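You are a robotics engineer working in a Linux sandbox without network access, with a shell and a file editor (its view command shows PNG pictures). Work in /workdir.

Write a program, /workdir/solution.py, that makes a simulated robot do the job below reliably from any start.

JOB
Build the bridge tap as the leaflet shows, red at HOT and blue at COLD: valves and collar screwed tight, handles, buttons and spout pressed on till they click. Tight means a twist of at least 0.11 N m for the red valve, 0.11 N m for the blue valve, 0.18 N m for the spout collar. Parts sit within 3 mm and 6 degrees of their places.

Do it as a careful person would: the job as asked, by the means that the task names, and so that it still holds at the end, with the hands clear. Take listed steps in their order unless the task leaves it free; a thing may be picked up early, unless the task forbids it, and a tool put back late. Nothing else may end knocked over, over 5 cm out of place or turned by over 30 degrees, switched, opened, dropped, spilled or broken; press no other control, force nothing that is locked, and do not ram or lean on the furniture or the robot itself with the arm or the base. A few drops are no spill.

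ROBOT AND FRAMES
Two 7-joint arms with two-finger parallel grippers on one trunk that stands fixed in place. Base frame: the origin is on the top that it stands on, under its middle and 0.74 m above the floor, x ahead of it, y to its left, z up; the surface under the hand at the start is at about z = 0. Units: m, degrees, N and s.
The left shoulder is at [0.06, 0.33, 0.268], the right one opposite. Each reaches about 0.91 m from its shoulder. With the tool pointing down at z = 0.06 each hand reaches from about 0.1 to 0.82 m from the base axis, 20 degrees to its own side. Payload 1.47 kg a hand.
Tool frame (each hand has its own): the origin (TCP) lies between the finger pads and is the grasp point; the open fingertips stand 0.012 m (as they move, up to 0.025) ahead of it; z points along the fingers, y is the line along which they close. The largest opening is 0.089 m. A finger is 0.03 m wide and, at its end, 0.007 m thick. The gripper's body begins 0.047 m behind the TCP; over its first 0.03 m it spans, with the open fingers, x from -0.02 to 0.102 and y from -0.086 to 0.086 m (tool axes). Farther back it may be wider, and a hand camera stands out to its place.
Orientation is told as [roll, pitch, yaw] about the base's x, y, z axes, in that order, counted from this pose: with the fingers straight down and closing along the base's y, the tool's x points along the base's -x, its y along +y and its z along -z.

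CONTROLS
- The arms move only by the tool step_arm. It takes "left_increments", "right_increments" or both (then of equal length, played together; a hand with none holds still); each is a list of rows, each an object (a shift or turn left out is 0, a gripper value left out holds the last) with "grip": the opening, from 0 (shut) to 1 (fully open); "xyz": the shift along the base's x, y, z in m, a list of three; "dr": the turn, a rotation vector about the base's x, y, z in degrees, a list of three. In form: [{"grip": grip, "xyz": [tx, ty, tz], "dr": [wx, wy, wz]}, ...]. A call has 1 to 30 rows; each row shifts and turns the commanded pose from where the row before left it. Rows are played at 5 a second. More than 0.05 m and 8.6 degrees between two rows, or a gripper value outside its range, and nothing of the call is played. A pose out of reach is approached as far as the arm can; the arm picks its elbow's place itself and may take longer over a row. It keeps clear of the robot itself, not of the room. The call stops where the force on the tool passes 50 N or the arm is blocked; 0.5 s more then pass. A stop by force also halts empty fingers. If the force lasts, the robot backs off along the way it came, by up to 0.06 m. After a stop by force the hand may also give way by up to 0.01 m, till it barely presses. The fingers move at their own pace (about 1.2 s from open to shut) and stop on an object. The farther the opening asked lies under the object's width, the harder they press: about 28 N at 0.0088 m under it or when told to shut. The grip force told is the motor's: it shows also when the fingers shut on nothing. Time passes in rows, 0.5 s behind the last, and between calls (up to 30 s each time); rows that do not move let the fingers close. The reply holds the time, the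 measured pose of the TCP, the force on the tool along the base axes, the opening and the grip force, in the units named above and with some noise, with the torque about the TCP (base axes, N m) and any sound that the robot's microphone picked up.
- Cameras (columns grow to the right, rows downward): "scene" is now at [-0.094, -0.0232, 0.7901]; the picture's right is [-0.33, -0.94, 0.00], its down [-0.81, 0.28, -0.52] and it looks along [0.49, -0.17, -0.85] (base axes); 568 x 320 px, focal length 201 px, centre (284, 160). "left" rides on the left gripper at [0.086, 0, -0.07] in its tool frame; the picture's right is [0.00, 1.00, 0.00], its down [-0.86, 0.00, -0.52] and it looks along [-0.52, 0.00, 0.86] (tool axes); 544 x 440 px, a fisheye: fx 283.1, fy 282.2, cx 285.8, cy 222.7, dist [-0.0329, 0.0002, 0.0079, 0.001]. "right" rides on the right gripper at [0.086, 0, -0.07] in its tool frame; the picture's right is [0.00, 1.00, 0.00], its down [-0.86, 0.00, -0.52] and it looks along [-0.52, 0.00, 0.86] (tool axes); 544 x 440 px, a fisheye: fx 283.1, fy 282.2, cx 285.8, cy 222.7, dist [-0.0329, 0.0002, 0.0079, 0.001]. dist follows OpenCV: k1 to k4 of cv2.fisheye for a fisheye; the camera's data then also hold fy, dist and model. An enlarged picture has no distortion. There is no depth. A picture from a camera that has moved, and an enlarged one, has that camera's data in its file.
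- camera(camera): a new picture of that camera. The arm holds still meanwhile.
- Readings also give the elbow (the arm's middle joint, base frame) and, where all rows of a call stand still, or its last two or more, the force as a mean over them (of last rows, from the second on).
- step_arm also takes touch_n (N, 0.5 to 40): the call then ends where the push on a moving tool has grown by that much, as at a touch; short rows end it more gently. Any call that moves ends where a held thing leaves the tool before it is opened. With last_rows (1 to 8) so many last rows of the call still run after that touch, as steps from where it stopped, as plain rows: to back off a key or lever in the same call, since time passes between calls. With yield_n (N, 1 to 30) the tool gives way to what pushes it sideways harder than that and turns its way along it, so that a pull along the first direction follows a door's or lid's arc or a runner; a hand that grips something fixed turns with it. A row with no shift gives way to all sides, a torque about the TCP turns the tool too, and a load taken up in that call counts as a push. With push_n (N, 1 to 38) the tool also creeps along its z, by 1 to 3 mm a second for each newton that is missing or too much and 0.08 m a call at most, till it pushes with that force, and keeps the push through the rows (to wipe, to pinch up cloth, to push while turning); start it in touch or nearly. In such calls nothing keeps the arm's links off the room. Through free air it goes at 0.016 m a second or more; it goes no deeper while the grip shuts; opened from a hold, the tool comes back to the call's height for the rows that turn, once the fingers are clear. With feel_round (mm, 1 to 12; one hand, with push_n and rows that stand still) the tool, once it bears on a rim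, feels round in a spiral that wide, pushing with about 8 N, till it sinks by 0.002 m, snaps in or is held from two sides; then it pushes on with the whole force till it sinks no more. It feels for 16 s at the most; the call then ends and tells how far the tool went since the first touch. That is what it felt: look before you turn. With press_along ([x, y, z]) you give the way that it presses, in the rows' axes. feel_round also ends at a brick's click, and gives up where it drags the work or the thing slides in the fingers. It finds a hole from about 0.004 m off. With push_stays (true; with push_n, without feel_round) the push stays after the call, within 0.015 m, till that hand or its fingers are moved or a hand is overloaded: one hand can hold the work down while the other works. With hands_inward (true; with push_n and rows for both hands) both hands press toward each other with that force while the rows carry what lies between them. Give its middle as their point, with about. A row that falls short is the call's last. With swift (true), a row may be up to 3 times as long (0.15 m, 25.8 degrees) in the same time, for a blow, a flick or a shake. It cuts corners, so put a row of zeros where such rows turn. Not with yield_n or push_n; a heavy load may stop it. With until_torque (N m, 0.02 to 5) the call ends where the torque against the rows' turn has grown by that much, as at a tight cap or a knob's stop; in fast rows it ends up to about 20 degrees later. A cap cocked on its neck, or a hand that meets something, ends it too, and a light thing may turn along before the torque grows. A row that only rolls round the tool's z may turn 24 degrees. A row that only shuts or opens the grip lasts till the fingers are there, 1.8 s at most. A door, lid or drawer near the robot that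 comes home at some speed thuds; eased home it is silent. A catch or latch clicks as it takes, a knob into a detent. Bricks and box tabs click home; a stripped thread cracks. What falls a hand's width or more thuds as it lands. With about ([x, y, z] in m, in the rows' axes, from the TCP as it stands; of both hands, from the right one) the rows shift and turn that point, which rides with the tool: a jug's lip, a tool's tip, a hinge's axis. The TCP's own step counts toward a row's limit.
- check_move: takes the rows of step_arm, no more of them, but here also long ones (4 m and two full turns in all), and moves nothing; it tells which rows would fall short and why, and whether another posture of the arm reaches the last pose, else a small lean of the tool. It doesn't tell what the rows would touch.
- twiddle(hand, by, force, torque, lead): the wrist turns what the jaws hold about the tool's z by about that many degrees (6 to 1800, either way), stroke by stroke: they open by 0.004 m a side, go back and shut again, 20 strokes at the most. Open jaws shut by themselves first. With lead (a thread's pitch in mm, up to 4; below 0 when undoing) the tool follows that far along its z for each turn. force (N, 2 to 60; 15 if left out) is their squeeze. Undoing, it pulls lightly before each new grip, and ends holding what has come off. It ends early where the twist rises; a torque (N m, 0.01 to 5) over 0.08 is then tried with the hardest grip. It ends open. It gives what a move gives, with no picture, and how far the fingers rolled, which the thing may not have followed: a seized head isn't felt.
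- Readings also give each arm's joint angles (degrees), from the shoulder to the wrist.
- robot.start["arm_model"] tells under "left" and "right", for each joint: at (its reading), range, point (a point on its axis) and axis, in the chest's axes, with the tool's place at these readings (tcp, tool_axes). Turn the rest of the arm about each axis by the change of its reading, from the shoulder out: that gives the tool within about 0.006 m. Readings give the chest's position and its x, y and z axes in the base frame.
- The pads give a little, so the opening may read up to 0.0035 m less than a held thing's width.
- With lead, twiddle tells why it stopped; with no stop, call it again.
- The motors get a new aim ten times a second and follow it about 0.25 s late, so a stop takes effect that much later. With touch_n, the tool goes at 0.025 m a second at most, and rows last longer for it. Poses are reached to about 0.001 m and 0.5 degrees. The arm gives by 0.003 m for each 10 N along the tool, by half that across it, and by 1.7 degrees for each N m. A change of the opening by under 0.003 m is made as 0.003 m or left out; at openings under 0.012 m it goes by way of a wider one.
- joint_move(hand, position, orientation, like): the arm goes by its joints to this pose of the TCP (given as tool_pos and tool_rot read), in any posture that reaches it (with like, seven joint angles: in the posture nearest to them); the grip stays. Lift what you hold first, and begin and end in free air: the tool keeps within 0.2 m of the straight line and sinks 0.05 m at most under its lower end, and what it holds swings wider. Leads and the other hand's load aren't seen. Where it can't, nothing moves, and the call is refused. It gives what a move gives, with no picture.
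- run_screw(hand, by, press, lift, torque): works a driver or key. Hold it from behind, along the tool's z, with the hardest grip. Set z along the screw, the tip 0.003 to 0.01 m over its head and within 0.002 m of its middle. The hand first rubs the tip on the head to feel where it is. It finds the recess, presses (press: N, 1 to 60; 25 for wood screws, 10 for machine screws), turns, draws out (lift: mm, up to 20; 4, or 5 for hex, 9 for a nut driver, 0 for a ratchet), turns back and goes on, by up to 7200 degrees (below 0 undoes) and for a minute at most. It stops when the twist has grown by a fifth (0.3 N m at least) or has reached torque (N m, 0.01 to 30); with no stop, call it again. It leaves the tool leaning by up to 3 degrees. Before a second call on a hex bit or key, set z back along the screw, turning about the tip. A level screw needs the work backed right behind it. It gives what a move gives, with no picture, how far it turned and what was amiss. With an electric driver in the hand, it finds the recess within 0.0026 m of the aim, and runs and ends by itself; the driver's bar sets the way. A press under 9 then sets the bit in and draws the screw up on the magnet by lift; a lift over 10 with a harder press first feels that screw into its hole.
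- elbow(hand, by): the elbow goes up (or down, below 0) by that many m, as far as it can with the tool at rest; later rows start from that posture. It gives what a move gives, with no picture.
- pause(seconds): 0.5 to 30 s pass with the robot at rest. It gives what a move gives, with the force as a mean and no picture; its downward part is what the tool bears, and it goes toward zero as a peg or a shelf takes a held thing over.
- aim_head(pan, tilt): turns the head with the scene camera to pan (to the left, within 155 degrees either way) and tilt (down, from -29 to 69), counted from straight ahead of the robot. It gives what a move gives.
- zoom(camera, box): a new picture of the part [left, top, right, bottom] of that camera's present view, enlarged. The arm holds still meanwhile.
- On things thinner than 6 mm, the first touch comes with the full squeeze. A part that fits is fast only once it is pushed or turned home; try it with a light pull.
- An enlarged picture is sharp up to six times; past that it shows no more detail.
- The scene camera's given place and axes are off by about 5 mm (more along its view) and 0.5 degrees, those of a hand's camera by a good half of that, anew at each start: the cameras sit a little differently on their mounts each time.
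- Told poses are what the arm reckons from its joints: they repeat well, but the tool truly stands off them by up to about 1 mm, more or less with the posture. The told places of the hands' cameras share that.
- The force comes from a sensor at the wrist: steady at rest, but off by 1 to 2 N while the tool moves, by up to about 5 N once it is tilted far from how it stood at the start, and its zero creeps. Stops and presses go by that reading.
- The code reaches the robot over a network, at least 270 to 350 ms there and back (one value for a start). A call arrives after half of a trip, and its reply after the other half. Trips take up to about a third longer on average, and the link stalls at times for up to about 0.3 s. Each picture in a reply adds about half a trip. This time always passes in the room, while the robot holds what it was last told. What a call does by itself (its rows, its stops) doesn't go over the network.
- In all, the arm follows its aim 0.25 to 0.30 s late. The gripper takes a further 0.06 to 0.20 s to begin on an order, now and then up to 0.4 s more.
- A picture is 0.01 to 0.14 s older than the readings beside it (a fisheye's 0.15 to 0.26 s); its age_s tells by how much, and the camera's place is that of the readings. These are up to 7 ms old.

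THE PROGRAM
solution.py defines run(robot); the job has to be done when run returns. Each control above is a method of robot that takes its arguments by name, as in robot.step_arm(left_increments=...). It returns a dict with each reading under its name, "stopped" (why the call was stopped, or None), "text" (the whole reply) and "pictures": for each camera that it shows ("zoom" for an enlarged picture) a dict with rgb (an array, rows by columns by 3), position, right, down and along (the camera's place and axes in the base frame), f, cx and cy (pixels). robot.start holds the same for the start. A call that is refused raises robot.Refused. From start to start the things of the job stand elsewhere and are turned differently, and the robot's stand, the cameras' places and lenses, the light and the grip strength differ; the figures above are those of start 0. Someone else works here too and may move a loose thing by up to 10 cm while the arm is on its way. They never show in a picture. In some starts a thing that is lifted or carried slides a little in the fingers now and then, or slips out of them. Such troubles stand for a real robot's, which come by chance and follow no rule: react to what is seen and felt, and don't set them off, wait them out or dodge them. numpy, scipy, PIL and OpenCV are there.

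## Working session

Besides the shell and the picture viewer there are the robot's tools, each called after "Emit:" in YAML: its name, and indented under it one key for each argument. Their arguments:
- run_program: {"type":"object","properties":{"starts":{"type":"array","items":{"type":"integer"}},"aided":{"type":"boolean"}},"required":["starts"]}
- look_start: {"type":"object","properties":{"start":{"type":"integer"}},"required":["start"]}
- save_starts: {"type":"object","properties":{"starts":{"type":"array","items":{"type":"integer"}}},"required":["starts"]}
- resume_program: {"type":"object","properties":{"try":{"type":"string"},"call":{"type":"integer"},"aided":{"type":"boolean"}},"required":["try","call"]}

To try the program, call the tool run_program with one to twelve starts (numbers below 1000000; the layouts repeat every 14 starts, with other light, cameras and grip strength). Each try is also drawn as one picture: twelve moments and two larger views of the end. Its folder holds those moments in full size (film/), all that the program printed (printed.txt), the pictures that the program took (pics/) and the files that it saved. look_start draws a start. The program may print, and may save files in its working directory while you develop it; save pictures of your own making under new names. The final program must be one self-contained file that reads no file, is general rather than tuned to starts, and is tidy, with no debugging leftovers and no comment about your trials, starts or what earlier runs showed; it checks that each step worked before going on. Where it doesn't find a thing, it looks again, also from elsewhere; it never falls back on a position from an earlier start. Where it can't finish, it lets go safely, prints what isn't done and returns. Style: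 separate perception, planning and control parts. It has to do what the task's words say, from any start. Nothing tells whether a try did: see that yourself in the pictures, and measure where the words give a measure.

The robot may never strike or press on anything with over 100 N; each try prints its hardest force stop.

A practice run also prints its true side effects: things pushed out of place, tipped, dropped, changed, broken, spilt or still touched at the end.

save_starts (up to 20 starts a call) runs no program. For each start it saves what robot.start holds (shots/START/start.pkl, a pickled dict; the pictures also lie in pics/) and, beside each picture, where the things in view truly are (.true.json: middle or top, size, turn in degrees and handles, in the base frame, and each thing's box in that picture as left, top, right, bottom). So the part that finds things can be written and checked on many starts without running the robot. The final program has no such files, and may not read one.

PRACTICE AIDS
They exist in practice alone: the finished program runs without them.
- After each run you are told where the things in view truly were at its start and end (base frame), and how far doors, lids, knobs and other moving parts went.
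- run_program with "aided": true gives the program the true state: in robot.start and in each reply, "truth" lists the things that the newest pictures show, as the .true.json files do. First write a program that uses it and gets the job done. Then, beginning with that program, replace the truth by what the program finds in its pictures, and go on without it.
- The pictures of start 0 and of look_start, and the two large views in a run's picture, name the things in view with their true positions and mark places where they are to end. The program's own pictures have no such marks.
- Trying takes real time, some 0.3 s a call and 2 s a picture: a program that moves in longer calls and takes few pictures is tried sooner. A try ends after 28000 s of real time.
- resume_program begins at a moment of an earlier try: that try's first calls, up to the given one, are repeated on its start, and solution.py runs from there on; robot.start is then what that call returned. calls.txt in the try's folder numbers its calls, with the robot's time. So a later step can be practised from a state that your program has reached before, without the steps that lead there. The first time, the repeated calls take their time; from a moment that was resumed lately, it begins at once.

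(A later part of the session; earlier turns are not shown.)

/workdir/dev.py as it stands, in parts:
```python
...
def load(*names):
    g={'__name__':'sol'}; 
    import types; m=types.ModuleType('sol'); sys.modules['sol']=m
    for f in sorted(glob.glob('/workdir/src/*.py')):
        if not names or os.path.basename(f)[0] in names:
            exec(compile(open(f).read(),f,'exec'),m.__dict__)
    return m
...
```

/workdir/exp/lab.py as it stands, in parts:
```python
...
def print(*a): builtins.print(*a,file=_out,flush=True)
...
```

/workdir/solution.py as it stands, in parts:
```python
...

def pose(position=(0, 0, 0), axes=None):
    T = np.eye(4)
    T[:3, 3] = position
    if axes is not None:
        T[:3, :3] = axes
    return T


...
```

View /workdir/runs/046_start128/film.png

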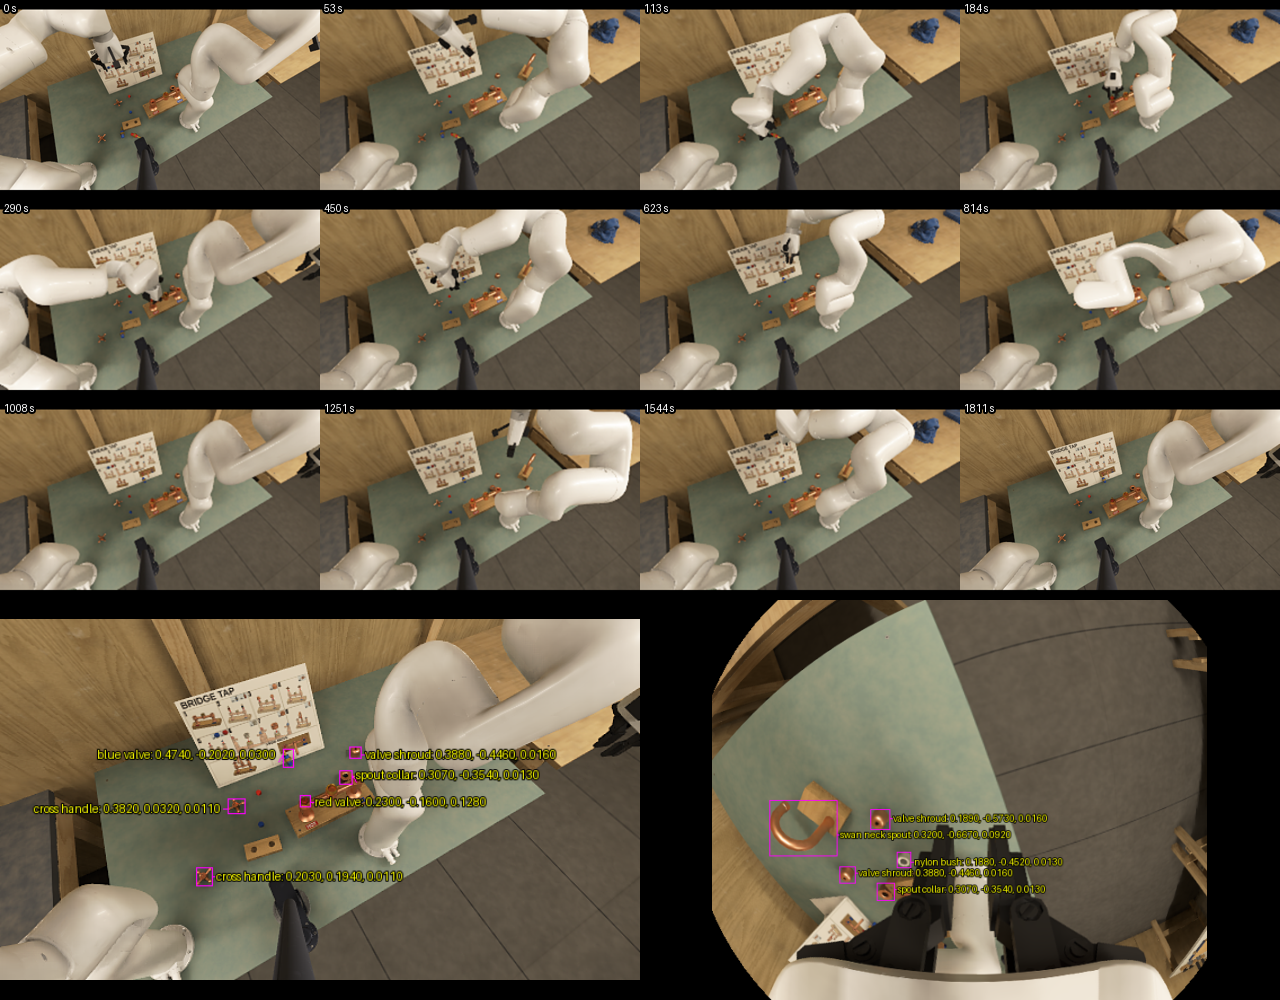

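```bash
cd /workdir && ls runs/046_start128/pics | wc -l && ls runs/046_start128/pics | grep png | tr '\n' ' ' | cut -c1-3000; echo; awk '{print $1,$2,$4}' runs/046_start128/calls.txt | sed -n 100,260p | tr '\n' ';' | cut -c1-4000
```

```text
776
000_left.png 000_right.png 000_scene.png 012_zoom.png 015_zoom.png 019_zoom.png 020_zoom.png 021_zoom.png 022_zoom.png 023_zoom.png 037_zoom.png 041_zoom.png 044_zoom.png 045_zoom.png 047_zoom.png 048_zoom.png 049_zoom.png 054_zoom.png 055_zoom.png 056_zoom.png 058_zoom.png 063_zoom.png 064_zoom.png 065_zoom.png 066_zoom.png 072_zoom.png 078_zoom.png 085_zoom.png 088_zoom.png 1004_zoom.png 1005_zoom.png 1006_zoom.png 1007_zoom.png 1013_zoom.png 1014_zoom.png 1015_zoom.png 1016_zoom.png 1023_zoom.png 1024_zoom.png 1025_zoom.png 1026_zoom.png 1031_zoom.png 1035_zoom.png 103_zoom.png 1040_zoom.png 1041_zoom.png 1042_zoom.png 1043_zoom.png 1048_zoom.png 1049_zoom.png 1050_zoom.png 1051_zoom.png 1057_zoom.png 1058_zoom.png 1059_zoom.png 1060_zoom.png 1066_zoom.png 1067_zoom.png 1068_zoom.png 1069_zoom.png 109_zoom.png 115_zoom.png 124_zoom.png 126_zoom.png 139_zoom.png 149_zoom.png 201_zoom.png 207_zoom.png 219_zoom.png 225_zoom.png 232_zoom.png 245_zoom.png 251_zoom.png 256_zoom.png 268_zoom.png 275_zoom.png 279_zoom.png 280_zoom.png 281_zoom.png 282_zoom.png 286_zoom.png 291_zoom.png 295_zoom.png 296_zoom.png 297_zoom.png 298_zoom.png 304_zoom.png 305_zoom.png 306_zoom.png 307_zoom.png 313_zoom.png 314_zoom.png 315_zoom.png 316_zoom.png 321_zoom.png 322_zoom.png 323_zoom.png 324_zoom.png 329_zoom.png 330_zoom.png 331_zoom.png 332_zoom.png 338_zoom.png 339_zoom.png 340_zoom.png 341_zoom.png 347_zoom.png 348_zoom.png 349_zoom.png 350_zoom.png 355_zoom.png 359_zoom.png 360_zoom.png 361_zoom.png 362_zoom.png 366_zoom.png 367_zoom.png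 368_zoom.png 369_zoom.png 375_zoom.png 380_zoom.png 381_zoom.png 382_zoom.png 383_zoom.png 388_zoom.png 391_zoom.png 394_zoom.png 395_zoom.png 396_zoom.png 397_zoom.png 401_zoom.png 405_zoom.png 406_zoom.png 407_zoom.png 409_zoom.png 413_zoom.png 414_zoom.png 415_zoom.png 416_zoom.png 421_zoom.png 425_zoom.png 426_zoom.png 427_zoom.png 428_zoom.png 435_zoom.png 436_zoom.png 437_zoom.png 438_zoom.png 442_zoom.png 443_zoom.png 444_zoom.png 445_zoom.png 450_zoom.png 458_zoom.png 459_zoom.png 460_zoom.png 461_zoom.png 467_zoom.png 471_zoom.png 472_zoom.png 473_zoom.png 474_zoom.png 478_zoom.png 483_zoom.png 484_zoom.png 485_zoom.png 486_zoom.png 490_zoom.png 491_zoom.png 492_zoom.png 493_zoom.png 497_zoom.png 503_zoom.png 504_zoom.png 505_zoom.png 506_zoom.png 512_zoom.png 513_zoom.png 514_zoom.png 515_zoom.png 520_zoom.png 521_zoom.png 522_zoom.png 523_zoom.png 529_zoom.png 530_zoom.png 531_zoom.png 532_zoom.png 539_zoom.png 540_zoom.png 541_zoom.png 542_zoom.png 548_zoom.png 555_zoom.png 556_zoom.png 557_zoom.png 558_zoom.png 564_zoom.png 565_zoom.png 566_zoom.png 567_zoom.png 574_zoom.png 578_zoom.png 579_zoom.png 580_zoom.png 581_zoom.png 586_zoom.png 590_zoom.png 595_zoom.png 596_zoom.png 597_zoom.png 598_zoom.png 602_zoom.png 606_zoom.png 617_zoom.png 618_zoom.png 619_zoom.png 620_zoom.png 631_zoom.png 632_zoom.png 633_zoom.png 634_zoom.png 638_zoom.png 639_zoom.png 640_zoom.png 641_zoom.png 648_zoom.png 649_zoom.png 650_

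100 179.5 step_arm;101 179.9 zoom;102 181.8 step_arm;103 182.1 zoom;104 183.8 step_arm;105 186.1 step_arm;106 187.7 step_arm;107 188.9 step_arm;108 190.8 step_arm;109 192.7 step_arm;110 193.9 step_arm;111 195.5 step_arm;112 197.4 step_arm;113 198.8 step_arm;114 199.2 zoom;115 201.6 joint_move;116 203.4 joint_move;117 205.4 joint_move;118 206.5 step_arm;119 209.7 joint_move;120 212.2 joint_move;121 214.1 step_arm;122 215.6 step_arm;123 215.9 zoom;124 217.6 step_arm;125 220.0 step_arm;126 221.7 step_arm;127 225.8 step_arm;128 227.8 step_arm;129 230.6 step_arm;130 232.2 step_arm;131 235.5 step_arm;132 237.4 step_arm;133 240.3 step_arm;134 241.9 step_arm;135 245.6 step_arm;136 247.3 step_arm;137 250.3 step_arm;138 252.0 step_arm;139 255.3 step_arm;140 257.2 step_arm;141 260.3 step_arm;142 261.9 step_arm;143 263.4 step_arm;144 264.9 step_arm;145 266.4 step_arm;146 267.8 step_arm;147 269.3 step_arm;148 270.8 step_arm;149 272.2 step_arm;150 273.6 step_arm;151 275.1 step_arm;152 276.6 step_arm;153 278.1 step_arm;154 279.6 step_arm;155 281.1 step_arm;156 282.5 step_arm;157 284.0 step_arm;158 285.5 step_arm;159 287.0 step_arm;160 288.4 step_arm;161 289.9 step_arm;162 291.4 step_arm;163 292.8 step_arm;164 294.3 step_arm;165 295.8 step_arm;166 297.2 step_arm;167 298.7 step_arm;168 301.0 step_arm;169 301.3 zoom;170 303.7 step_arm;171 306.4 joint_move;172 309.1 joint_move;173 310.2 step_arm;174 310.5 zoom;175 320.9 joint_move;176 323.5 joint_move;177 324.6 step_arm;178 326.9 joint_move;179 330.1 joint_move;180 333.1 joint_move;181 335.4 joint_move;182 336.7 joint_move;183 337.8 step_arm;184 339.7 step_arm;185 340.0 zoom;186 341.9 step_arm;187 345.7 step_arm;188 347.9 step_arm;189 349.8 step_arm;190 350.1 zoom;191 352.4 joint_move;192 353.6 joint_move;193 355.9 joint_move;194 357.1 joint_move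;195 358.4 joint_move;196 359.4 step_arm;197 359.9 zoom;198 362.7 step_arm;199 365.4 step_arm;200 367.3 step_arm;201 368.5 step_arm;202 370.0 step_arm;203 372.0 step_arm;204 373.4 step_arm;205 375.8 step_arm;206 377.2 joint_move;207 378.8 joint_move;208 379.9 step_arm;209 380.2 zoom;210 383.8 joint_move;211 385.2 joint_move;212 386.3 step_arm;213 387.7 step_arm;214 388.0 zoom;215 389.7 step_arm;216 393.4 step_arm;217 395.1 step_arm;218 397.0 step_arm;219 397.3 zoom;220 399.6 joint_move;221 401.3 joint_move;222 403.6 joint_move;223 405.4 step_arm;224 407.3 step_arm;225 409.6 joint_move;226 411.8 joint_move;227 414.0 joint_move;228 415.1 step_arm;229 417.0 step_arm;230 417.3 zoom;231 419.6 step_arm;232 421.8 joint_move;233 423.8 joint_move;234 425.8 joint_move;235 426.8 step_arm;236 427.1 zoom;237 430.5 joint_move;238 432.0 joint_move;239 433.1 step_arm;240 433.4 zoom;241 433.9 zoom;242 434.4 zoom;243 434.9 zoom;244 440.9 joint_move;245 442.6 joint_move;246 444.5 step_arm;247 444.9 zoom;248 449.7 joint_move;249 453.3 joint_move;250 454.3 step_arm;251 454.7 zoom;252 458.6 joint_move;253 460.3 joint_move;254 461.4 step_arm;255 461.7 zoom;256 462.2 zoom;257 462.6 zoom;258 463.2 zoom;259 470.3 joint_move;260 472.5 joint_move;
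```

```bash
cd /workdir && sed -n 900,1500p solution.py
```

```text
        raise Trouble("the table was not found")
    feet = (feet @ spin(UP, yaw))[:, :2]
    low, high = np.minimum(low, feet.min(0) - 0.1), np.maximum(high, feet.max(0) + 0.1)
    centre, (depth, width) = spin(UP, yaw) @ np.r_[(low + high) / 2, 0], high - low + 0.01
    if depth > width:
        yaw, depth, width = yaw + 90, width, depth
    return Table(pose(centre, spin(UP, yaw if level(yaw) @ centre > 0 else yaw + 180)), depth, width)


def grown(mask, pixels):
    return cv2.dilate(mask, np.ones((2 * int(pixels + 0.5) + 1,) * 2, np.uint8)) > 0


class Evidence:
    """What a view shows of each colour that neither the table nor the things known so far account for."""

    def __init__(self, view, table, things=()):
        self.view, self.things, self.explained = view, [], view.likeness[..., 0].copy()
        top = Shape([Prism(rectangle(*np.outer(table.half - 0.015, (-1, 1)).ravel() / MM), -1, 0)], 1)
        self.open = ~view.blind & (silhouette(view, top, table.place) > 0)
        self.open[[0, -1]] = self.open[:, [0, -1]] = False
        for shape, place in view.screens:
            self.open &= ~grown(silhouette(view, shape, place), 0.001 * view.scale(place[:3, 3]))
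        self.gains = view.likeness - self.explained[..., None]
        self.gains[~self.open] = 0
        for thing in things:
            self.add(thing)

    def add(self, thing):
        """Accounts for a thing. Others may stand before its wooden parts, or be hidden behind it."""
        view, shape = self.view, thing.kind.shape
        for colour in shape.colours:
            mask = silhouette(view, shape, thing.place, colour=colour)
            at = np.nonzero(grown(mask, (0.0015 + 0.015 * shape.radius) * view.scale(thing.middle)) & self.open)
            likeness = view.likeness[at]
            own = np.sqrt(likeness[:, COLOURS.index(colour)]) if colour == "wood" else 1
            self.explained[at] = np.maximum(self.explained[at], own)
            self.gains[at] = np.maximum(likeness - self.explained[at][:, None], 0)
        self.things.append(thing)

    def gain(self, points, colours, shifts=np.zeros(3)):
        """How much better these colours would explain the picture at these points, moved by each of the shifts."""
        view = self.view
        lens = view.camera[:3, :3] @ np.array([[view.f, 0, 0], [0, view.f, 0], [*(view.centre + 0.5), 1]])
        a, b = np.float32((points - view.eye) @ lens), np.float32(shifts @ lens)[..., None, :]
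        depth = np.maximum(a[..., 2] + b[..., 2], 0.005)
        column, row = (np.clip((a[..., k] + b[..., k]) / depth, 0, view.size[k] - 1).astype(np.int32) for k in (0, 1))
        return np.float32(self.gains.ravel()[(row * view.size[0] + column) * len(COLOURS) + colours])

    def near(self, points, kind):
        """Which points appear close to unexplained pixels of a kind's main colour."""
        view, colour = self.view, np.bincount(kind.shape.skin[2]).argmax()
        step = 1 + int(0.0015 * view.f / view.eye[2])
        blur = 1 + int(kind.shape.radius * view.f / view.eye[2] / step)
        news = cv2.blur(np.maximum(np.float32(self.gains[::step, ::step, colour]), 0), (blur, blur))
        pixels = view.project(points)
        return view.shows(pixels) & (view.read(news, np.minimum(pixels / step, np.array(news.shape[::-1]) - 1)) > 0.08)


def floor_under(points, kind, upright, things):
    """The height at which a thing of a kind would rest at each of these points."""
    floor = np.zeros(len(points))
    for thing in things:
        top = thing.kind.shape.pieces[0]
        if top.colour == "wood" and kind.holds:
            over = top.holds(apply(inverse(thing.place), points * (1, 1, 0) + UP * top.high / 2), 0)
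            floor[over] = thing.kind.hole[2] if upright and kind.bed is thing.kind else top.high
    return floor


def settled(shape, T, floor):
    """A pose moved up or down till the shape rests at a height."""
    return raised(T, floor - (shape.cloud @ T[2, :3]).min() - T[2, 3])


def shown(view, shape, T, stride):
    """The surface samples of a shape that face a view, their colours, and the areas that they present to it."""
    points, normals, colours, area = shape.skin
    points, eye = points[::stride], apply(inverse(T), view.eye)
    nearness = np.linalg.norm(eye - shape.middle) / np.linalg.norm(eye - points, axis=1)
    areas = (unit(eye - points) * normals[::stride]).sum(1) * nearness ** 2 * area * stride
    index = np.flatnonzero(areas > 0)
    index = index[~shape.hides(points[index], eye)]
    return points[index], colours[::stride][index], areas[index]


def spacing_of(kind):
    """How closely the table is searched for a kind of thing."""
    return float(np.clip(kind.shape.radius / 12, 0.004, 0.02))


def sharpened(evidences, thing):
    """A thing slid and turned a little, to where it explains most."""
    shape, T = thing.kind.shape, thing.place
    pivot, swings = pose(shape.middle), (0, -1, 1, -2, 2) if abs(T[2, 2]) < 0.7 or thing.kind.period else (0,)
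    steps = np.array(list(itertools.product(range(-2, 3), range(-2, 3), [0], [0], [0], swings)), float)
    steps[:, 5] *= 1.5 / shape.radius
    for size in (0.7, 0.35, 0.18):
        poses, gains = nudged(T @ pivot, steps * size * spacing_of(thing.kind)) @ inverse(pivot), 0
        for evidence in evidences:
            points, colours, areas = shown(evidence.view, shape, T, 1)
            gains = gains + evidence.gain(apply(poses, points), colours) @ areas
        T = poses[gains.argmax()]
    return Thing(thing.kind, T)


def holes_for(kind, things):
    """The places where a thing of a kind can stand in one of these things."""
    holes = [apply(thing.place @ turned(UP, turn), thing.kind.hole)
             for thing in things if thing.kind is kind.bed for turn in (0, 180)]
    return np.reshape(holes, (-1, 3))


def rest_poses(kind, tilt, roll, pitch):
    """The poses, about a pitch apart round the vertical, in which a thing rests so on the table at the origin."""
    rest = spin((0, 1, 0), tilt) @ spin(UP, roll)
    rest = settled(kind.shape, pose(-rest @ kind.shape.middle * (tilt != 0), rest), 0)
    period = 360 if tilt % 180 else kind.period
    return [turned(UP, yaw) @ rest for yaw in np.linspace(0, period, max(1, round(period / pitch)), endpoint=False)]


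def sightings(evidences, kind, rests, table, bases):
    """Rough poses at which a thing of a kind would explain much, each with the area that it would."""
    points, normals, colours, area = kind.shape.skin
    spacing, found = spacing_of(kind), []
    grid = table.cells(spacing)
    for tilt, roll in rests:
        poses = rest_poses(kind, tilt, roll, np.degrees(1.3 * spacing / kind.shape.radius) + 5)
        rest, cells = poses[0], grid + UP * floor_under(grid, kind, False, bases)[:, None]
        if kind.bed and tilt == 0:
            cells = np.vstack([holes_for(kind, bases), cells[:0 if kind is SPOUT else None]])
        middles = cells + UP * apply(rest, kind.shape.middle)[2]
        cells = cells[np.any([evidence.near(middles, kind) for evidence in evidences], axis=0)]
        some = np.flatnonzero(normals @ rest[2, :3] > -0.4)[::9]
        gains, whole = np.zeros((2, len(poses), len(cells)))
        for evidence in evidences:
            sight = np.float32(unit(evidence.view.eye - cells) * area * 9)
            for k, T in enumerate(poses):
                facing = np.maximum(sight @ np.float32(T[:3, :3] @ normals[some].T), 0)
                gains[k] += (evidence.gain(apply(T, points[some]), colours[some], cells) * facing).sum(1)
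                whole[k] = np.maximum(whole[k], facing.sum(1))
        gains[gains < (0.1 if usual(Thing(kind, rest)) else 0.3) * whole] = 0
        for _ in range(8):
            if gains.max(initial=0) > 0:
                k, cell = np.unravel_index(gains.argmax(), gains.shape)
                found.append((gains[k, cell], Thing(kind, shifted(poses[k], cells[cell]))))
                gains[:, np.linalg.norm(cells - cells[cell], axis=1) < min(0.6 * kind.shape.radius, 0.05)] = 0
    return sorted(found, key=lambda sighting: -sighting[0])


def resting(thing, T, floor):
    """The place function for a thing that rests at a height and may slide, turn and rock."""
    kind, axis = thing.kind, T[:3, 2]
    lying = abs(axis[2]) < 0.7
    turns = [UP * np.degrees(0.003 / kind.shape.radius)] if lying or kind.period else []
    if lying and kind is not SPOUT:
        turns += [unit(np.cross(UP, axis)) * 4] + [axis * 15] * (kind.period > 0)
    elif kind.bed and not lying:
        turns += [(1.5, 0, 0), (0, 1.5, 0)]
    place, count = freed(T, np.eye(3)[:2] * 0.003, turns, kind.shape.middle)
    return (lambda numbers: settled(kind.shape, place(numbers), floor)), count


def refined(views, thing, others, slacks=()):
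    """A thing moved from a rough pose to where its edges are in the views, after a search as wide as each slack."""
    shape, T, screens = thing.kind.shape, thing.place, [other.screen for other in others]
    floor = floor_under(T[None, :3, 3], thing.kind, T[2, 2] > 0.7, others)[0]
    for slack in slacks:
        offsets = np.linspace(-slack, slack, 11)
        steps = np.array(list(itertools.product(offsets, offsets, [0], [0], [0], offsets / shape.radius)))
        T = best_supported([Trace(view, shape, T, screens, most=100) for view in views], nudged(T, steps), slack / 8)
    for reaches in ((0.004, 0.003, 0.002), (0.002, 0.0012, 0.0008)):
        traces = [Trace(view, shape, T, screens, most=150) for view in views]
        T = fit(traces, *resting(thing, T, floor), reaches)[0]
    return Thing(thing.kind, T)


def propped(thing, others):
    """Whether a thing can stay as it is: the spout stands only in a hole of its block."""
    misses = np.linalg.norm(holes_for(thing.kind, others) - thing.place[:3, 3], axis=1)
    return thing.kind is not SPOUT or thing.place[2, 2] < 0.7 or misses.min(initial=1) < 0.01


@dataclass
class Rating:
    """How a view bears out a thing.

    seen is the share of it in sight, colour and edges tell how well these agree, clear is the share
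    of its surroundings that is accounted for, and news the share of it that nothing else explains.
    """
    seen: float = 0.0
    colour: float = 0.0
    edges: float = 0.0
    clear: float = 0.0
    news: float = 0.0
    area: float = 0.0

    @property
    def fair(self):
        return self.seen > 0.4 and self.edges > 0.38 and (self.colour > 0.5 or self.colour > 0.35 and self.edges > 0.55)

    @property
    def good(self):
        return self.fair and self.news > 0.12

    @property
    def sure(self):
        return self.good and self.seen > 0.85 and self.clear > 0.75 and self.edges > 0.45

    @property
    def merit(self):
        return self.news * self.area * self.edges ** 2 * self.clear


def rate(evidence, thing):
    view, screens = evidence.view, [other.screen for other in evidence.things]
    points, colours, areas = shown(view, *thing.screen, 3)
    index, trace = unhidden(view, apply(thing.place, points), screens), Trace(view, *thing.screen, screens, most=150)
    if len(index) == 0 or len(trace) < 10 or not propped(thing, evidence.things):
        return Rating()
    points, colours, weights = apply(thing.place, points[index]), colours[index], areas[index]
    likeness = view.read(view.likeness, view.project(points))[np.arange(len(index)), colours]
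    rim, normals = trace.drawn(thing.place)
    halo = np.vstack([rim + normals * side * 0.003 * trace.scale for side in (-1, 1)])
    mask = silhouette(view, *thing.screen)
    inside = [view.read(mask, halo + off * 0.002 * trace.scale) for off in np.vstack([np.eye(2), -np.eye(2)])]
    halo = halo[~np.any(inside, axis=0) & view.read(evidence.open, halo)]
    return Rating(weights.sum() / areas.sum(), weights @ likeness / weights.sum(),
                  trace.support(thing.place, 0.0006).mean(),
                  np.mean(view.read(evidence.explained, halo) > 0.25) if len(halo) else 1.0,
                  weights @ evidence.gain(points, colours) / weights.sum(), weights.sum())


def usual(thing):
    """Whether a thing rests as it was set out, and not as it may after a fall."""
    return thing.place[2, 2] > 0.7 or not thing.kind.falls


def winners(evidence, guesses):
    """Lets rough guesses compete for the unexplained pixels; gives those that hold."""
    queue, won = [(0.8 * gain, thing, None) for gain, thing in guesses], []
    while queue:
        _, thing, rivals = queue.pop(max(range(len(queue)), key=lambda k: queue[k][0]))
        if rivals is None:
            points, colours, areas = shown(evidence.view, *thing.screen, 7)
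            if evidence.gain(apply(thing.place, points), colours) @ areas <= 0.1 * areas.sum():
                continue
            roughs = [sharpened([evidence], thing)] + ([thing] if thing.trust > 0 else [])
            thing = max((refined([evidence.view], rough, evidence.things) for rough in roughs),
                        key=lambda option: rate(evidence, option).merit)
        rating = rate(evidence, thing)
        if rating.good and rivals == len(won):
            thing.trust = rating.sure + rating.seen * rating.edges * rating.clear
            evidence.add(thing)
            won.append(thing)
        elif rating.good:
            queue.append((rating.merit * (1 if usual(thing) else 0.7), thing, len(won)))
    return won


def slid(evidence, thing, slack):
    """A thing slid level, by up to a slack, to where it explains most in a view; and the area that it explains."""
    offsets = np.linspace(-slack, slack, 17)
    shifts = np.array(list(itertools.product(offsets, offsets, [0])))
    points, colours, areas = shown(evidence.view, *thing.screen, 3)
    gains = evidence.gain(apply(thing.place, points), colours, shifts) @ areas
    return Thing(thing.kind, shifted(thing.place, shifts[gains.argmax()])), gains.max()


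def snapped(evidence, thing):
    """A thing slid level and turned a little about the vertical, till it lies on the edges in a view."""
    shape, T, screens = thing.kind.shape, thing.place, [other.screen for other in evidence.things]
    slides, twists = range(-7, 8), np.arange(-2, 3) / shape.radius
    steps = np.array(list(itertools.product(slides, slides, [0], [0], [0], twists)))
    trace, pivot = Trace(evidence.view, shape, T, screens, most=100), pose(shape.middle)
    T = best_supported([trace], nudged(T @ pivot, steps * MM) @ inverse(pivot), 0.0007,
                       0.01 * len(trace) * np.linalg.norm(steps[:, :2], axis=1))
    for reaches in ((0.002, 0.0012), (0.0012, 0.0008, 0.0005)):
        place = freed(T, np.eye(3)[:2] * 0.002, [UP * np.degrees(0.0008 / shape.radius)], shape.middle)
        T = fit([Trace(evidence.view, shape, T, screens)], *place, reaches)[0]
    return Thing(thing.kind, T)


def likely_poses(evidences, guess):
    """The ways in which a thing may rest near where it is thought to; each as a list of how each view has it."""
    kind, near = guess.kind, guess.middle
    if kind is SPOUT and usual(guess):
< truncated lines 288-332 >
...-7, 7, 6), np.linspace(-18, 18, 12), [0]))) * MM
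    readings = []
    for T, hot in itertools.product((tap.place, tap.place @ turned(UP, 180)), (1, -1)):
        score = 0.0
        for view, (side, colour) in itertools.product(views, ((hot, "red"), (-hot, "blue"))):
            points = apply(T, spots + LABEL * (1, side, 1))
            pixels = view.project(points[unhidden(view, points, [tap.screen])])
            score += view.read(view.likeness, pixels)[:, COLOURS.index(colour)].sum() / len(spots)
        readings.append((score, T, hot))
    second, best = sorted(readings, key=lambda reading: reading[0])[-2:]
    return best[1], best[2] * (best[0] > 0.25 + 2 * second[0])


def share_seen(view, thing, others):
    """How much of the side that a thing turns to a view is in sight."""
    points, _, areas = shown(view, *thing.screen, 7)
    index = unhidden(view, apply(thing.place, points), [other.screen for other in others if other is not thing])
    return areas[index].sum() / max(areas.sum(), 1e-9)


def overlap(a, b):
    """Whether two things cannot both be where they are thought to be."""
    return any(one.kind.shape.holds(apply(inverse(one.place) @ two.place, two.kind.shape.skin[0][::7]), 0).mean() > 0.2
               for one, two in ((a, b), (b, a)) if one.kind is not two.kind.bed)


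def in_fingers(view, thing, tool):
    """A part moved to where a view shows it between the fingers, and the share of its edges that agree.

    It has most likely kept its pose, but it may have slid and swung about the pads, and rolled a little.
    The smaller it is, the less its size in the picture tells of how far away it is.
    """
    kind, shape, (x, y, z), guesses = thing.kind, thing.kind.shape, tool[:3, :3].T, []
    pads = pose(apply(tool, (0, 0, fingertip(kind.holds[0].width) - 0.01)))
    sight, rolls = unit(pads[:3, 3] - view.eye), (0, -6, 6, -12, 12) if kind is HANDLE else (0,)
    slides = np.array(list(itertools.product(range(-6, 7), range(-8, 9), range(-1, 2)))) * (0.0015, 0.0015, 0.06)
    motions = nudged(pads, np.c_[slides[:, :2] @ (x, z), np.outer(slides[:, 2], y)]) @ inverse(pads)
    shifts = (np.cross(y, sight) * 0.002, y * 0.0005, sight * min(2.5 * shape.radius ** 2, 0.002))

    def fitted(T):
        turns = [y * 3, x * (2 if kind is HANDLE else 0.7), z * 0.7] + [T[:3, 2] * 10] * (kind.period == 60)
        for reaches in ((0.002, 0.0012), (0.0012, 0.0008, 0.0005)):
            trace = Trace(view, shape, T)
            T, share = fit([trace], *freed(T, shifts, turns, apply(inverse(T), pads[:3, 3])), reaches)
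        step = difference(T @ pose(shape.middle), thing.place @ pose(shape.middle))
        unlikely = (0.003 * min(np.degrees(np.linalg.norm(step[3:])), 25) + 3 * min(np.linalg.norm(step[:3]), 0.012)
                    + 0.3 / shape.radius * min(abs(step[:3] @ sight), 0.003))
        return trace.support(T, 0.0004).mean() + 0.3 * share - unlikely if len(trace) else 0.0, share, T

    for swing, roll in itertools.product(range(-60, 61, 10), rolls):
        T = nudged(pads, np.r_[0, 0, 0, np.radians(swing * y + roll * x)]) @ inverse(pads) @ thing.place
        trace, unlikely = Trace(view, shape, T, most=120), 0.003 * min(np.hypot(swing, roll), 25)
        if len(trace) >= 20:
            support = trace.support(motions @ T, 0.0006).mean(1) - np.linalg.norm(slides * (6, 6, 0.1), axis=1)
            guesses.append((support.max() - unlikely, motions[support.argmax()] @ T))
    starts = [thing.place] + [T for _, T in sorted(guesses, key=lambda guess: -guess[0])[:4]]
    best = max(map(fitted, starts), key=lambda found: found[0])
    off = (best[2] @ pose(shape.middle))[:3, 3] - thing.middle
    deeper = [fitted(shifted(best[2], sight * depth)) for depth in (-0.0025, 0.0025, -off @ sight)]
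    _, share, T = max([best, *deeper], key=lambda found: found[0])
    return Thing(kind, T), share


class World:
    """What is known of the table and of the things on it.

    loose holds the blocks and the parts that lie about, mounted the parts on the tap by their seats,
    unsure a part that may be on its seat, and fallen the kinds that may not be standing as they were set out.
    """

    def __init__(self, feet):
        self.feet, self.votes, self.table = feet, 0, None
        self.tap, self.leaflet, self.hot = None, None, 0
        self.loose, self.mounted, self.unsure, self.fallen = [], {}, [], set()

    @property
    def built(self):
        return [self.tap, *self.mounted.values()] if self.tap else []

    @property
    def fixed(self):
        return self.built + ([self.leaflet] if self.leaflet else [])

    @property
    def things(self):
        return self.fixed + self.loose

    def blocks(self, without=None):
        likely = self.unsure + [thing for thing in self.loose if thing.trust > 0.3 or thing.kind is SPOUT]
        return self.table.blocks() + blocks_of(thing for thing in self.fixed + likely if thing is not without)

    def needed(self, kind):
        """How many things of a kind are not on the tap yet."""
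        return kind.count - sum(seat.kind is kind for seat in self.mounted)

    def known(self, kind):
        """The loose things of a kind, the most trusted first."""
        return sorted((thing for thing in self.loose if thing.kind is kind), key=lambda thing: -thing.trust)

    def missing(self):
        return [kind for kind in BLOCKS + PARTS if len(self.known(kind)) < self.needed(kind)]

    def upset(self, thing):
        """Whether a thing may be resting in a way that one view cannot tell from another."""
        return thing.kind in self.fallen and bool(thing.kind.falls)

    def forget(self, thing):
        self.loose = [other for other in self.loose if other is not thing]

    def seat_pose(self, seat, height):
        """The pose of a part on its seat, turned as on the leaflet, with its foot at a height."""
        return self.tap.place @ pose((0, seat.side * self.hot * PILLAR_SPACING, height), spin(UP, 180))

    def learn_ground(self, view):
        """Tells a view the tone of the table; false if it shows too little of it."""
        cells = self.table.cells(np.clip(view.eye[2] / 30, 0.005, 0.02))
        cells = cells[view.sees(view.project(cells))]
        cells = cells[::1 + len(cells) // 1000]
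        cells = cells[unhidden(view, cells, [thing.screen for thing in self.things])]
        if len(cells) >= 15:
            view.ground = view.commonest_tone(view.project(cells))
        return view.ground is not None

    def learn_table(self, view):
        """Takes in what a wide view shows of how far the table goes."""
        self.votes = self.votes + table_votes(view)
        self.table = find_table(self.votes, self.feet)

    def find_fixtures(self, views):
        """Looks for the tap and the leaflet in several views at once."""
        evidences, found = [Evidence(view, self.table) for view in views], []

        def merit(thing):
            ratings = [rate(evidence, thing) for evidence in evidences]
            return sum(rating.merit for rating in ratings if rating.seen > 0.3 and rating.edges > 0.35)

        for kind, slacks in ((TAP, (0.012,)), (LEAFLET, (0.04, 0.012))):
            guesses = sightings(evidences, kind, kind.rests, self.table, [])[:4]
            things = [refined(views, sharpened(evidences, guess), found, slacks) for _, guess in guesses]
            best = max(things, key=merit, default=None)
            if best is None or merit(best) <= 0:
                return
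            found.append(best)
            for evidence in evidences:
                evidence.add(best)
        self.tap, self.leaflet = found
        self.read_labels(views)

    def read_labels(self, views):
        self.tap.place, self.hot = labelled(views, self.tap)

    def update(self, view):
        """Takes in what a view shows of the loose things; gives those that it bears out."""
        if not self.learn_ground(view):
            return []
        evidence, kept, guesses = Evidence(view, self.table, self.fixed), [], []
        for thing in self.loose:
            seen = share_seen(view, thing, self.things)
            if seen > 0.75:
                guesses.append(thing)
            elif seen < 0.3 or not 0 < rate(evidence, thing).colour < 0.3:
                kept.append(thing)
        for thing in kept:
            if thing.trust > 1 or thing.kind in BLOCKS:
                evidence.add(thing)
        won = []
        for kinds in (BLOCKS, PARTS):
            found = [(np.inf, thing) for thing in guesses if thing.kind in kinds]
            for kind in (kind for kind in kinds if self.needed(kind)):
                rests = kind.rests + (kind.falls if kind in self.fallen else ())
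                found += sightings([evidence], kind, rests, self.table, evidence.things)
            won += winners(evidence, found)
        for kind in (kind for kind in PARTS if kind in self.fallen and kind.falls):
            if sum(thing.kind is kind for thing in evidence.things) < kind.count:
                won += strays(evidence, kind, self.table)
        won = [new for new in won if not any(old.trust > new.trust and overlap(old, new) for old in kept)]
        faint = [old for old in guesses if old.trust > 0.6 and rate(evidence, old).news > 0.25]
        kept += [Thing(old.kind, old.place, old.trust - 0.6) for old in faint]
        self.loose = won + [old for old in kept if not any(overlap(old, new) for new in won)]
        return won

    def reconsider(self, views, thing):
        """Puts in the place of a thing that may have fallen what close views make of it; gives that, or None.

        It takes views from several sides to tell how the thing rests: a single one only tells where.
        """
        self.loose = [other for other in self.loose if other.kind is not thing.kind or not overlap(other, thing)]
        evidences, new = [Evidence(view, self.table, self.things) for view in views if self.learn_ground(view)], None
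        if len(views) > 1 and evidences:
            new = examined(evidences, thing)
        elif evidences:
            new = snapped(evidences[0], thing)
            new = Thing(new.kind, new.place, thing.trust) if rate(evidences[0], new).fair else None
        self.loose += [new] if new else []
        return new

    def align(self, view, seat, screens=()):
        """Moves the tap, and what is on it, to where a close view of a seat shows it.

        Gives by how much higher it seems in this view, and the share of its edges that agree.
        """
        frame, screens = self.seat_pose(seat, seat.mouth), [thing.screen for thing in self.things] + list(screens)
        traces = [Trace(view, *thing.screen, screens, frame, 400 if thing is self.tap else 150) for thing in self.built]
        traces = [trace for trace in traces if len(trace)]
        count, fits = sum(map(len, traces)), []
        if count < 25:
            return 0.0, 0.0
        for height in (-2, 0, 2):
            steps = np.array(list(itertools.product(range(-5, 6), range(-5, 6), [height], [0], [0], [0]))) * MM
            T = best_supported(traces, nudged(frame, steps), 0.0006, 10 * np.linalg.norm(steps, axis=1) * count)
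            for reaches in ((0.002, 0.0012, 0.0008), (0.0008, 0.0005), (0.0005, 0.0004)):
                T, share = fit(traces, *freed(T, np.diag((0.004, 0.004, 0.0015)), np.diag((0.2, 0.2, 0.07))), reaches)
            sharp = sum(trace.support(T, 0.0002).sum() for trace in traces) / count
            fits.append((sharp - 10 * np.linalg.norm((T - frame)[:3, 3]), share, T))
        _, share, T = max(fits, key=lambda found: found[0])
        if share <= 0.4:
            return 0.0, share
        pivot, step = pose(frame[:3, 3]), difference(T, frame)
        motion = nudged(pivot, step * (1, 1, 0, 0, 0, 1)) @ inverse(pivot)
        for thing in self.built:
            thing.place = motion @ thing.place
        return step[2], share

    def on_seat(self, view, seat, rise):
        """The part as a close view shows it on its seat, upright or askew; None if it is not seen there."""
        leans = [np.radians(lean) * level(way) for lean in (9, 18, 27) for way in range(0, 360, 30)]
        thing, support = self.best_on_seat(view, seat, rise, [np.zeros(3)])
        bare = self.bareness(view, seat, rise)
        if max(support, bare) < 0.5:
            askew, better = self.best_on_seat(view, seat, rise, leans)
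            if better > max(support + 0.1, 0.42):
                thing, support = askew, better
        return thing if support > np.clip(bare, 0.3, 0.55) else None

    def bareness(self, view, seat, rise):
        """How well a view bears out the edges of the tap that a part on its seat would hide."""
        screens = [(thing.kind.shape, raised(thing.place, rise)) for thing in self.built]
        place, support = self.seat_pose(seat, seat.rest + rise), []
        for screen in screens:
            trace = Trace(view, *screen, screens, place, most=2000)
            trace.keep(seat.kind.shape.hides(trace.points, apply(inverse(place), view.eye)))
            support += list(trace.support(place, 0.0006)) if len(trace) else []
        return np.mean(support) if len(support) >= 10 else 0.0

    def best_on_seat(self, view, seat, rise, leans):
        """The pose on a seat, near one of these leans, that a view bears out best, and how well it does."""
        shape, period, screens = seat.kind.shape, seat.kind.period, [thing.screen for thing in self.built]
        mouth, best = self.seat_pose(seat, seat.mouth + rise), (0.0, self.seat_pose(seat, seat.rest))
        turns = range(0, period, 15) if period < 360 else range(-45, 46, 15)
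        slides = np.arange(-3, 4) * MM
        twists = np.radians(np.arange(-6, 7, 6 if period < 360 else 2) if period else [0])
        depths = np.arange(seat.mouth - seat.home, -0.004, -0.006)
        sways = np.radians(np.linspace(-2, 2, 5) if seat.kind is SPOUT and len(leans) == 1 else [0])
        steps = np.array(list(itertools.product([0], [0], slides, sways, sways, twists)))
        for lean, turn, depth in itertools.product(leans, turns or [0], depths):
            T = nudged(mouth, np.r_[0, 0, 0, lean]) @ pose(-UP * depth, spin(UP, turn))
            trace = Trace(view, shape, T, screens, most=150)
            if len(trace) >= 10:
                poses = T @ nudged(np.eye(4), steps)
                support = trace.support(poses, 0.0006).mean(1)
                best = max(best, (support.max(), poses[support.argmax()]), key=lambda found: found[0])
        T, slack = best[1], 1 if len(leans) == 1 else 4
        for _ in range(2):
            trace = Trace(view, shape, T, screens)
            place = freed(T, np.diag((0.0003 * slack, 0.0003 * slack, 0.002)),
                          [(slack, 0, 0), (0, slack, 0)] + [UP * 3] * (period > 0))
            T = fit([trace], *place, (0.0015, 0.001, 0.0006))[0]
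        return Thing(seat.kind, raised(T, -rise)), float(trace.support(T, 0.0006).mean()) if len(trace) else 0.0
```

```bash
cd /workdir && cat runs/046_start128/pics/275_zoom.json | head -c 600; echo; cat > t70.py <<'E'
import glob,json,sys,numpy as np,cv2
run=sys.argv[1]; P=np.array(list(map(float,sys.argv[2:5]))); after=int(sys.argv[5])
L=[]
for f in glob.glob(f'runs/{run}/pics/*_zoom.json'):
    n=int(f.split('/')[-1].split('_')[0])
    if n<after: continue
    j=json.load(open(f)); d=P-np.array(j['position'])
    z=d@np.array(j['along'])
    if z<0.02: continue
    F=j.get('f') or j.get('fx')
    u=j['cx']+F*(d@np.array(j['right']))/z; v=j['cy']+F*(d@np.array(j['down']))/z
    im=None
    L.append((F/z,n,u,v,f,np.round(j['position'],2)))
L.sort(key=lambda t:-t[0]); T=[]
for s,n,u,v,f,p in L:
    im=cv2.imread(f.replace('.json','.png'))
    if not(20<u<im.shape[1]-20 and 20<v<im.shape[0]-20): continue
    k=3000/s
    M=np.array([[k,0,150-k*u],[0,k,150-k*v]])
    t=cv2.warpAffine(im,M,(300,300)); cv2.putText(t,f'{n} {int(s)}',(3,14),0,0.5,(0,0,255),1); T.append(t); print(n,int(s),p,end='; ')
    if len(T)==12: break
while len(T)<12: T.append(np.zeros((300,300,3),np.uint8))
cv2.imwrite('m.png',np.vstack([np.hstack(T[i:i+4]) for i in (0,4,8)]))
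E
python t70.py 046_start128 0.474 -0.202 0.03 270; sed -n 1186,1232p solution.py; cat rp.py; cat exp/resume.py exp/r.py
```

```text
{"position": [0.356, -0.2762, 0.291], "right": [1.0, 0.0011, 0.0], "down": [0.0011, -1.0, -0.0007], "along": [0.0, 0.0006, -1.0], "f": 458.6, "cx": 334.5, "cy": 408.6, "age_s": 0.203}
684 1762 [ 0.42 -0.17  0.29]; 974 1758 [ 0.43 -0.16  0.29]; 391 1756 [ 0.45 -0.24  0.29]; 776 1754 [ 0.43 -0.23  0.29]; 574 1752 [ 0.43 -0.16  0.29]; 891 1751 [ 0.43 -0.15  0.29]; 467 1751 [ 0.42 -0.2   0.29]; 291 1709 [ 0.4  -0.19  0.3 ]; 911 1681 [ 0.43 -0.23  0.3 ]; 388 1674 [ 0.44 -0.23  0.3 ]; 953 1485 [0.61 0.02 0.36]; 934 1482 [ 0.48 -0.54  0.36];     if kind is SPOUT and usual(guess):
        yield [refined([evidence.view], guess, evidence.things, (0.004,)) for evidence in evidences]
    foot = near * (1, 1, 0) + UP * floor_under(near[None], kind, False, evidences[0].things)
    for tilt, roll in kind.rests + kind.falls:
        things = [Thing(kind, shifted(T, foot - apply(T, kind.shape.middle) * (1, 1, 0)))
                  for T in rest_poses(kind, tilt, roll, 10)]
        found = [[slid(evidence, thing, 0.01 + kind.shape.radius / 8) for evidence in evidences] for thing in things]
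        gains = np.array([sum(gain for _, gain in row) for row in found])
        peaks = np.flatnonzero((gains >= np.roll(gains, 1)) & (gains >= np.roll(gains, -1)))
        for k in peaks[np.argsort(-gains[peaks])][:3]:
            yield [snapped(evidence, thing) for evidence, (thing, _) in zip(evidences, found[k])]


def examined(evidences, thing):
    """A thing that may have fallen, as it rests by views from several sides; or None if they do not bear it out."""
    options = [(things, [rate(*pair) for pair in zip(evidences, things)])
               for things in likely_poses(evidences, thing)]
    things, ratings = max(options, key=lambda option: sum(rating.merit for rating in option[1]))
    good = [(evidence.view.eye, one) for evidence, one, rating in zip(evidences, things, ratings) if rating.fair]
    if not good:
        return None
    middle = np.mean([one.middle for _, one in good], axis=0)
    across = np.array([np.eye(3) - np.outer(*[unit(one.middle - eye)] * 2) for eye, one in good])
    crossing = np.linalg.solve(across.sum(0) + 0.01 * np.eye(3),
                               sum(A @ (one.middle - middle) for A, (_, one) in zip(across, good)))
    best = things[np.argmax([rating.merit for rating in ratings])]
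    return Thing(thing.kind, shifted(best.place, middle + crossing * (abs(crossing[2]) > 0.004) - best.middle), 1.5)


def strays(evidence, kind, table):
    """A fallen thing of a kind, found by its edges where its colour is left unexplained; as a list of one or none."""
    tried = []
    for _, guess in sightings([evidence], kind, kind.rests + kind.falls, table, evidence.things):
        if len(tried) < 4 and all(apart(guess.middle, point) > 0.01 for point in tried):
            tried.append(guess.middle)
            thing = examined([evidence], guess)
            if thing and rate(evidence, thing).good:
                thing.trust = 0.7
                evidence.add(thing)
                return [thing]
    return []


def labelled(views, tap):
    """The tap's pose with its labels on the -x side, and the sign of y at HOT; 0 if they cannot be read."""
    spots = np.array(list(itertools.product(np.linspace(-7, 7, 6), np.linspace(-18, 18, 12), [0]))) * MM
    readings = []
"""offline replay of a run's views"""
import glob,pickle,numpy as np,cv2,sys,os,re
from PIL import Image
from dev import *
S=load()
KINDS={k.name:k for k in S.BLOCKS+S.PARTS+(S.TAP,S.LEAFLET)}
class Run:
    def __init__(s,name):
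        s.dir=sorted(glob.glob('/workdir/runs/*%s'%name))[-1] if not os.path.isdir('/workdir/runs/'+name) else '/workdir/runs/'+name
        d=pickle.load(open(s.dir+'/log.pkl','rb')); s.meta={v['id']:v for v in d['views']}; s.events=d['events']
        s.pics=sorted(glob.glob(s.dir+'/pics/*_zoom.png'),key=lambda f:int(os.path.basename(f).split('_')[0]))
    def rgb(s,i):
        f=s.dir+'/v%03d.jpg'%i
        return np.array(Image.open(f if os.path.exists(f) else s.pics[i-1]).convert('RGB'))
    def view(s,i):
        if isinstance(i,tuple): return S.stitched([s.view(k) for k in i])
        m=s.meta[i]
        v=S.View(dict(rgb=s.rgb(i),f=m['f'],cx=m['cx'],cy=m['cy']),m['camera'],m['body'],[(S.fingers_shape(m['gap']),m['tool'])]); v.id=i
        return v
    def event(s,kind,view):
        return next(e for e in s.events if e['kind']==kind and (e['view']==view or isinstance(e['view'],tuple) and view in e['view']))
def thing(p): return S.Thing(KINDS[p[0]],p[1].copy(),p[2])
def world(d):
    w=S.World(np.array([[0.06,0.33,0],[0.06,-0.33,0]])); w.table=S.Table(d['table'][0],*(2*d['table'][1])); w.tap=d['tap'] and thing(d['tap']); w.leaflet=d['leaflet'] and thing(d['leaflet']); w.hot=d['hot']
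    w.loose=[thing(p) for p in d['loose']]; w.mounted={S.SEATS[k]:thing(p) for k,p in d['mounted'].items()}; w.fallen={KINDS[n] for n in d['fallen']}
    return w
def montage(ims,cols,out='m.png',size=544):
    ims=[cv2.resize(i,(size,size),interpolation=cv2.INTER_AREA) if i.shape[:2]!=(size,size) else i for i in ims]
    while len(ims)%cols: ims.append(np.zeros_like(ims[0]))
    cv2.imwrite(out,np.vstack([np.hstack(ims[k:k+cols]) for k in range(0,len(ims),cols)]))
def show(r,i,overlay=True):
    ev=[e for e in r.events if e['view']==i or isinstance(e['view'],tuple) and i in e['view']]
    v=r.view(ev[0]['view'] if ev else i); im=draw(S,v,[],gamma=0.8); held=[]
    for e in ev if overlay else []:
        if e['kind']=='held':
            t,sh=S.in_fingers(v,thing(e['thing']),v.screens[0][1]); held=[t.screen]; draw(S,v,[t.screen],col=(255,255,0),im=im)
        if e['kind']=='align':
            w=world(e['world']); seat=S.SEATS[e['seat']]; sc=[(seat.kind.shape,p) for p in e['screens']]
            z,_=w.align(v,seat,sc); bb=[(t.kind.shape,S.raised(t.place,z)) for t in w.built]; draw(S,v,bb,bb+sc,im=im)
        if e['kind']=='on_seat':
            w=world(e['world']); t=w.on_seat(v,S.SEATS[e['seat']],e['rise']); draw(S,v,[t.screen] if t else [],[x.screen for x in w.built],col=(255,0,255),im=im)
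        if e['kind']=='update':
            w=world(e['world']); draw(S,v,[t.screen for t in w.loose],col=(0,0,255),im=im); won=w.update(v); draw(S,v,[t.screen for t in won+w.fixed],im=im)
    cv2.putText(im,str(i),(5,20),0,0.7,(0,255,255),2)
    return im
if __name__=='__main__':
    a=sys.argv[1:]; plain='-p' in a; a=[x for x in a if x!='-p']; ims=[]
    for x in a:
        if not x.isdigit(): r=Run(x)
        else: ims.append(show(r,int(x),not plain))
    montage(ims,min(3,len(ims)) if len(ims)!=4 else 2)


# ---- practice harness: goes on from a moment of an earlier try ----
import types
def _resumed(robot):
    name, index, clicked = RESUME
    d = pickle.load(open('/workdir/runs/%s/log.pkl' % name, 'rb')); now = dict(robot.start)
    start = pickle.load(open('/workdir/shots/%d/start.pkl' % int(name.split('start')[1]), 'rb'))
    class Proxy:
        def __getattr__(s, a): return start if a == 'start' else getattr(robot, a)
    crew = Crew(Proxy()); crew.link.readings.update(now); _D['link'] = crew.link; _D['n'] = 0
    for h in crew.hands:
        v = [v for v in d['views'] if v['hand'] == h.side and v['t'] <= now['t']][-1]
        h.mount, h.target = inverse(v['tool']) @ v['camera'], h.tool; crew.calibrated.add(h)
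    s = [e for e in d['events'] if 'world' in e and e['t'] <= now['t'] + 0.5][-1]['world']; w = crew.world
    kinds = {k.name: k for k in BLOCKS + PARTS + (TAP, LEAFLET)}; th = lambda p: Thing(kinds[p[0]], p[1].copy(), p[2])
    w.tap, w.leaflet, w.hot, w.loose = th(s['tap']), th(s['leaflet']), s['hot'], [th(p) for p in s['loose']]
    w.mounted = {SEATS[k]: th(p) for k, p in s['mounted'].items()}; w.fallen = {kinds[n] for n in s['fallen']}
    step = Step(Porter(crew), SEATS[index]); step.handled = True; crew.link.clicks += clicked
    w.unsure = [Thing(step.kind, w.seat_pose(step.seat, step.seat.rest))]
    try: step.do(); print('done')
    except Trouble as t: print('Stopped', t)
    for h in crew.hands: crew.park(h)
_run = _resumed
RESUME = ('040_start84', 7, 0)
```

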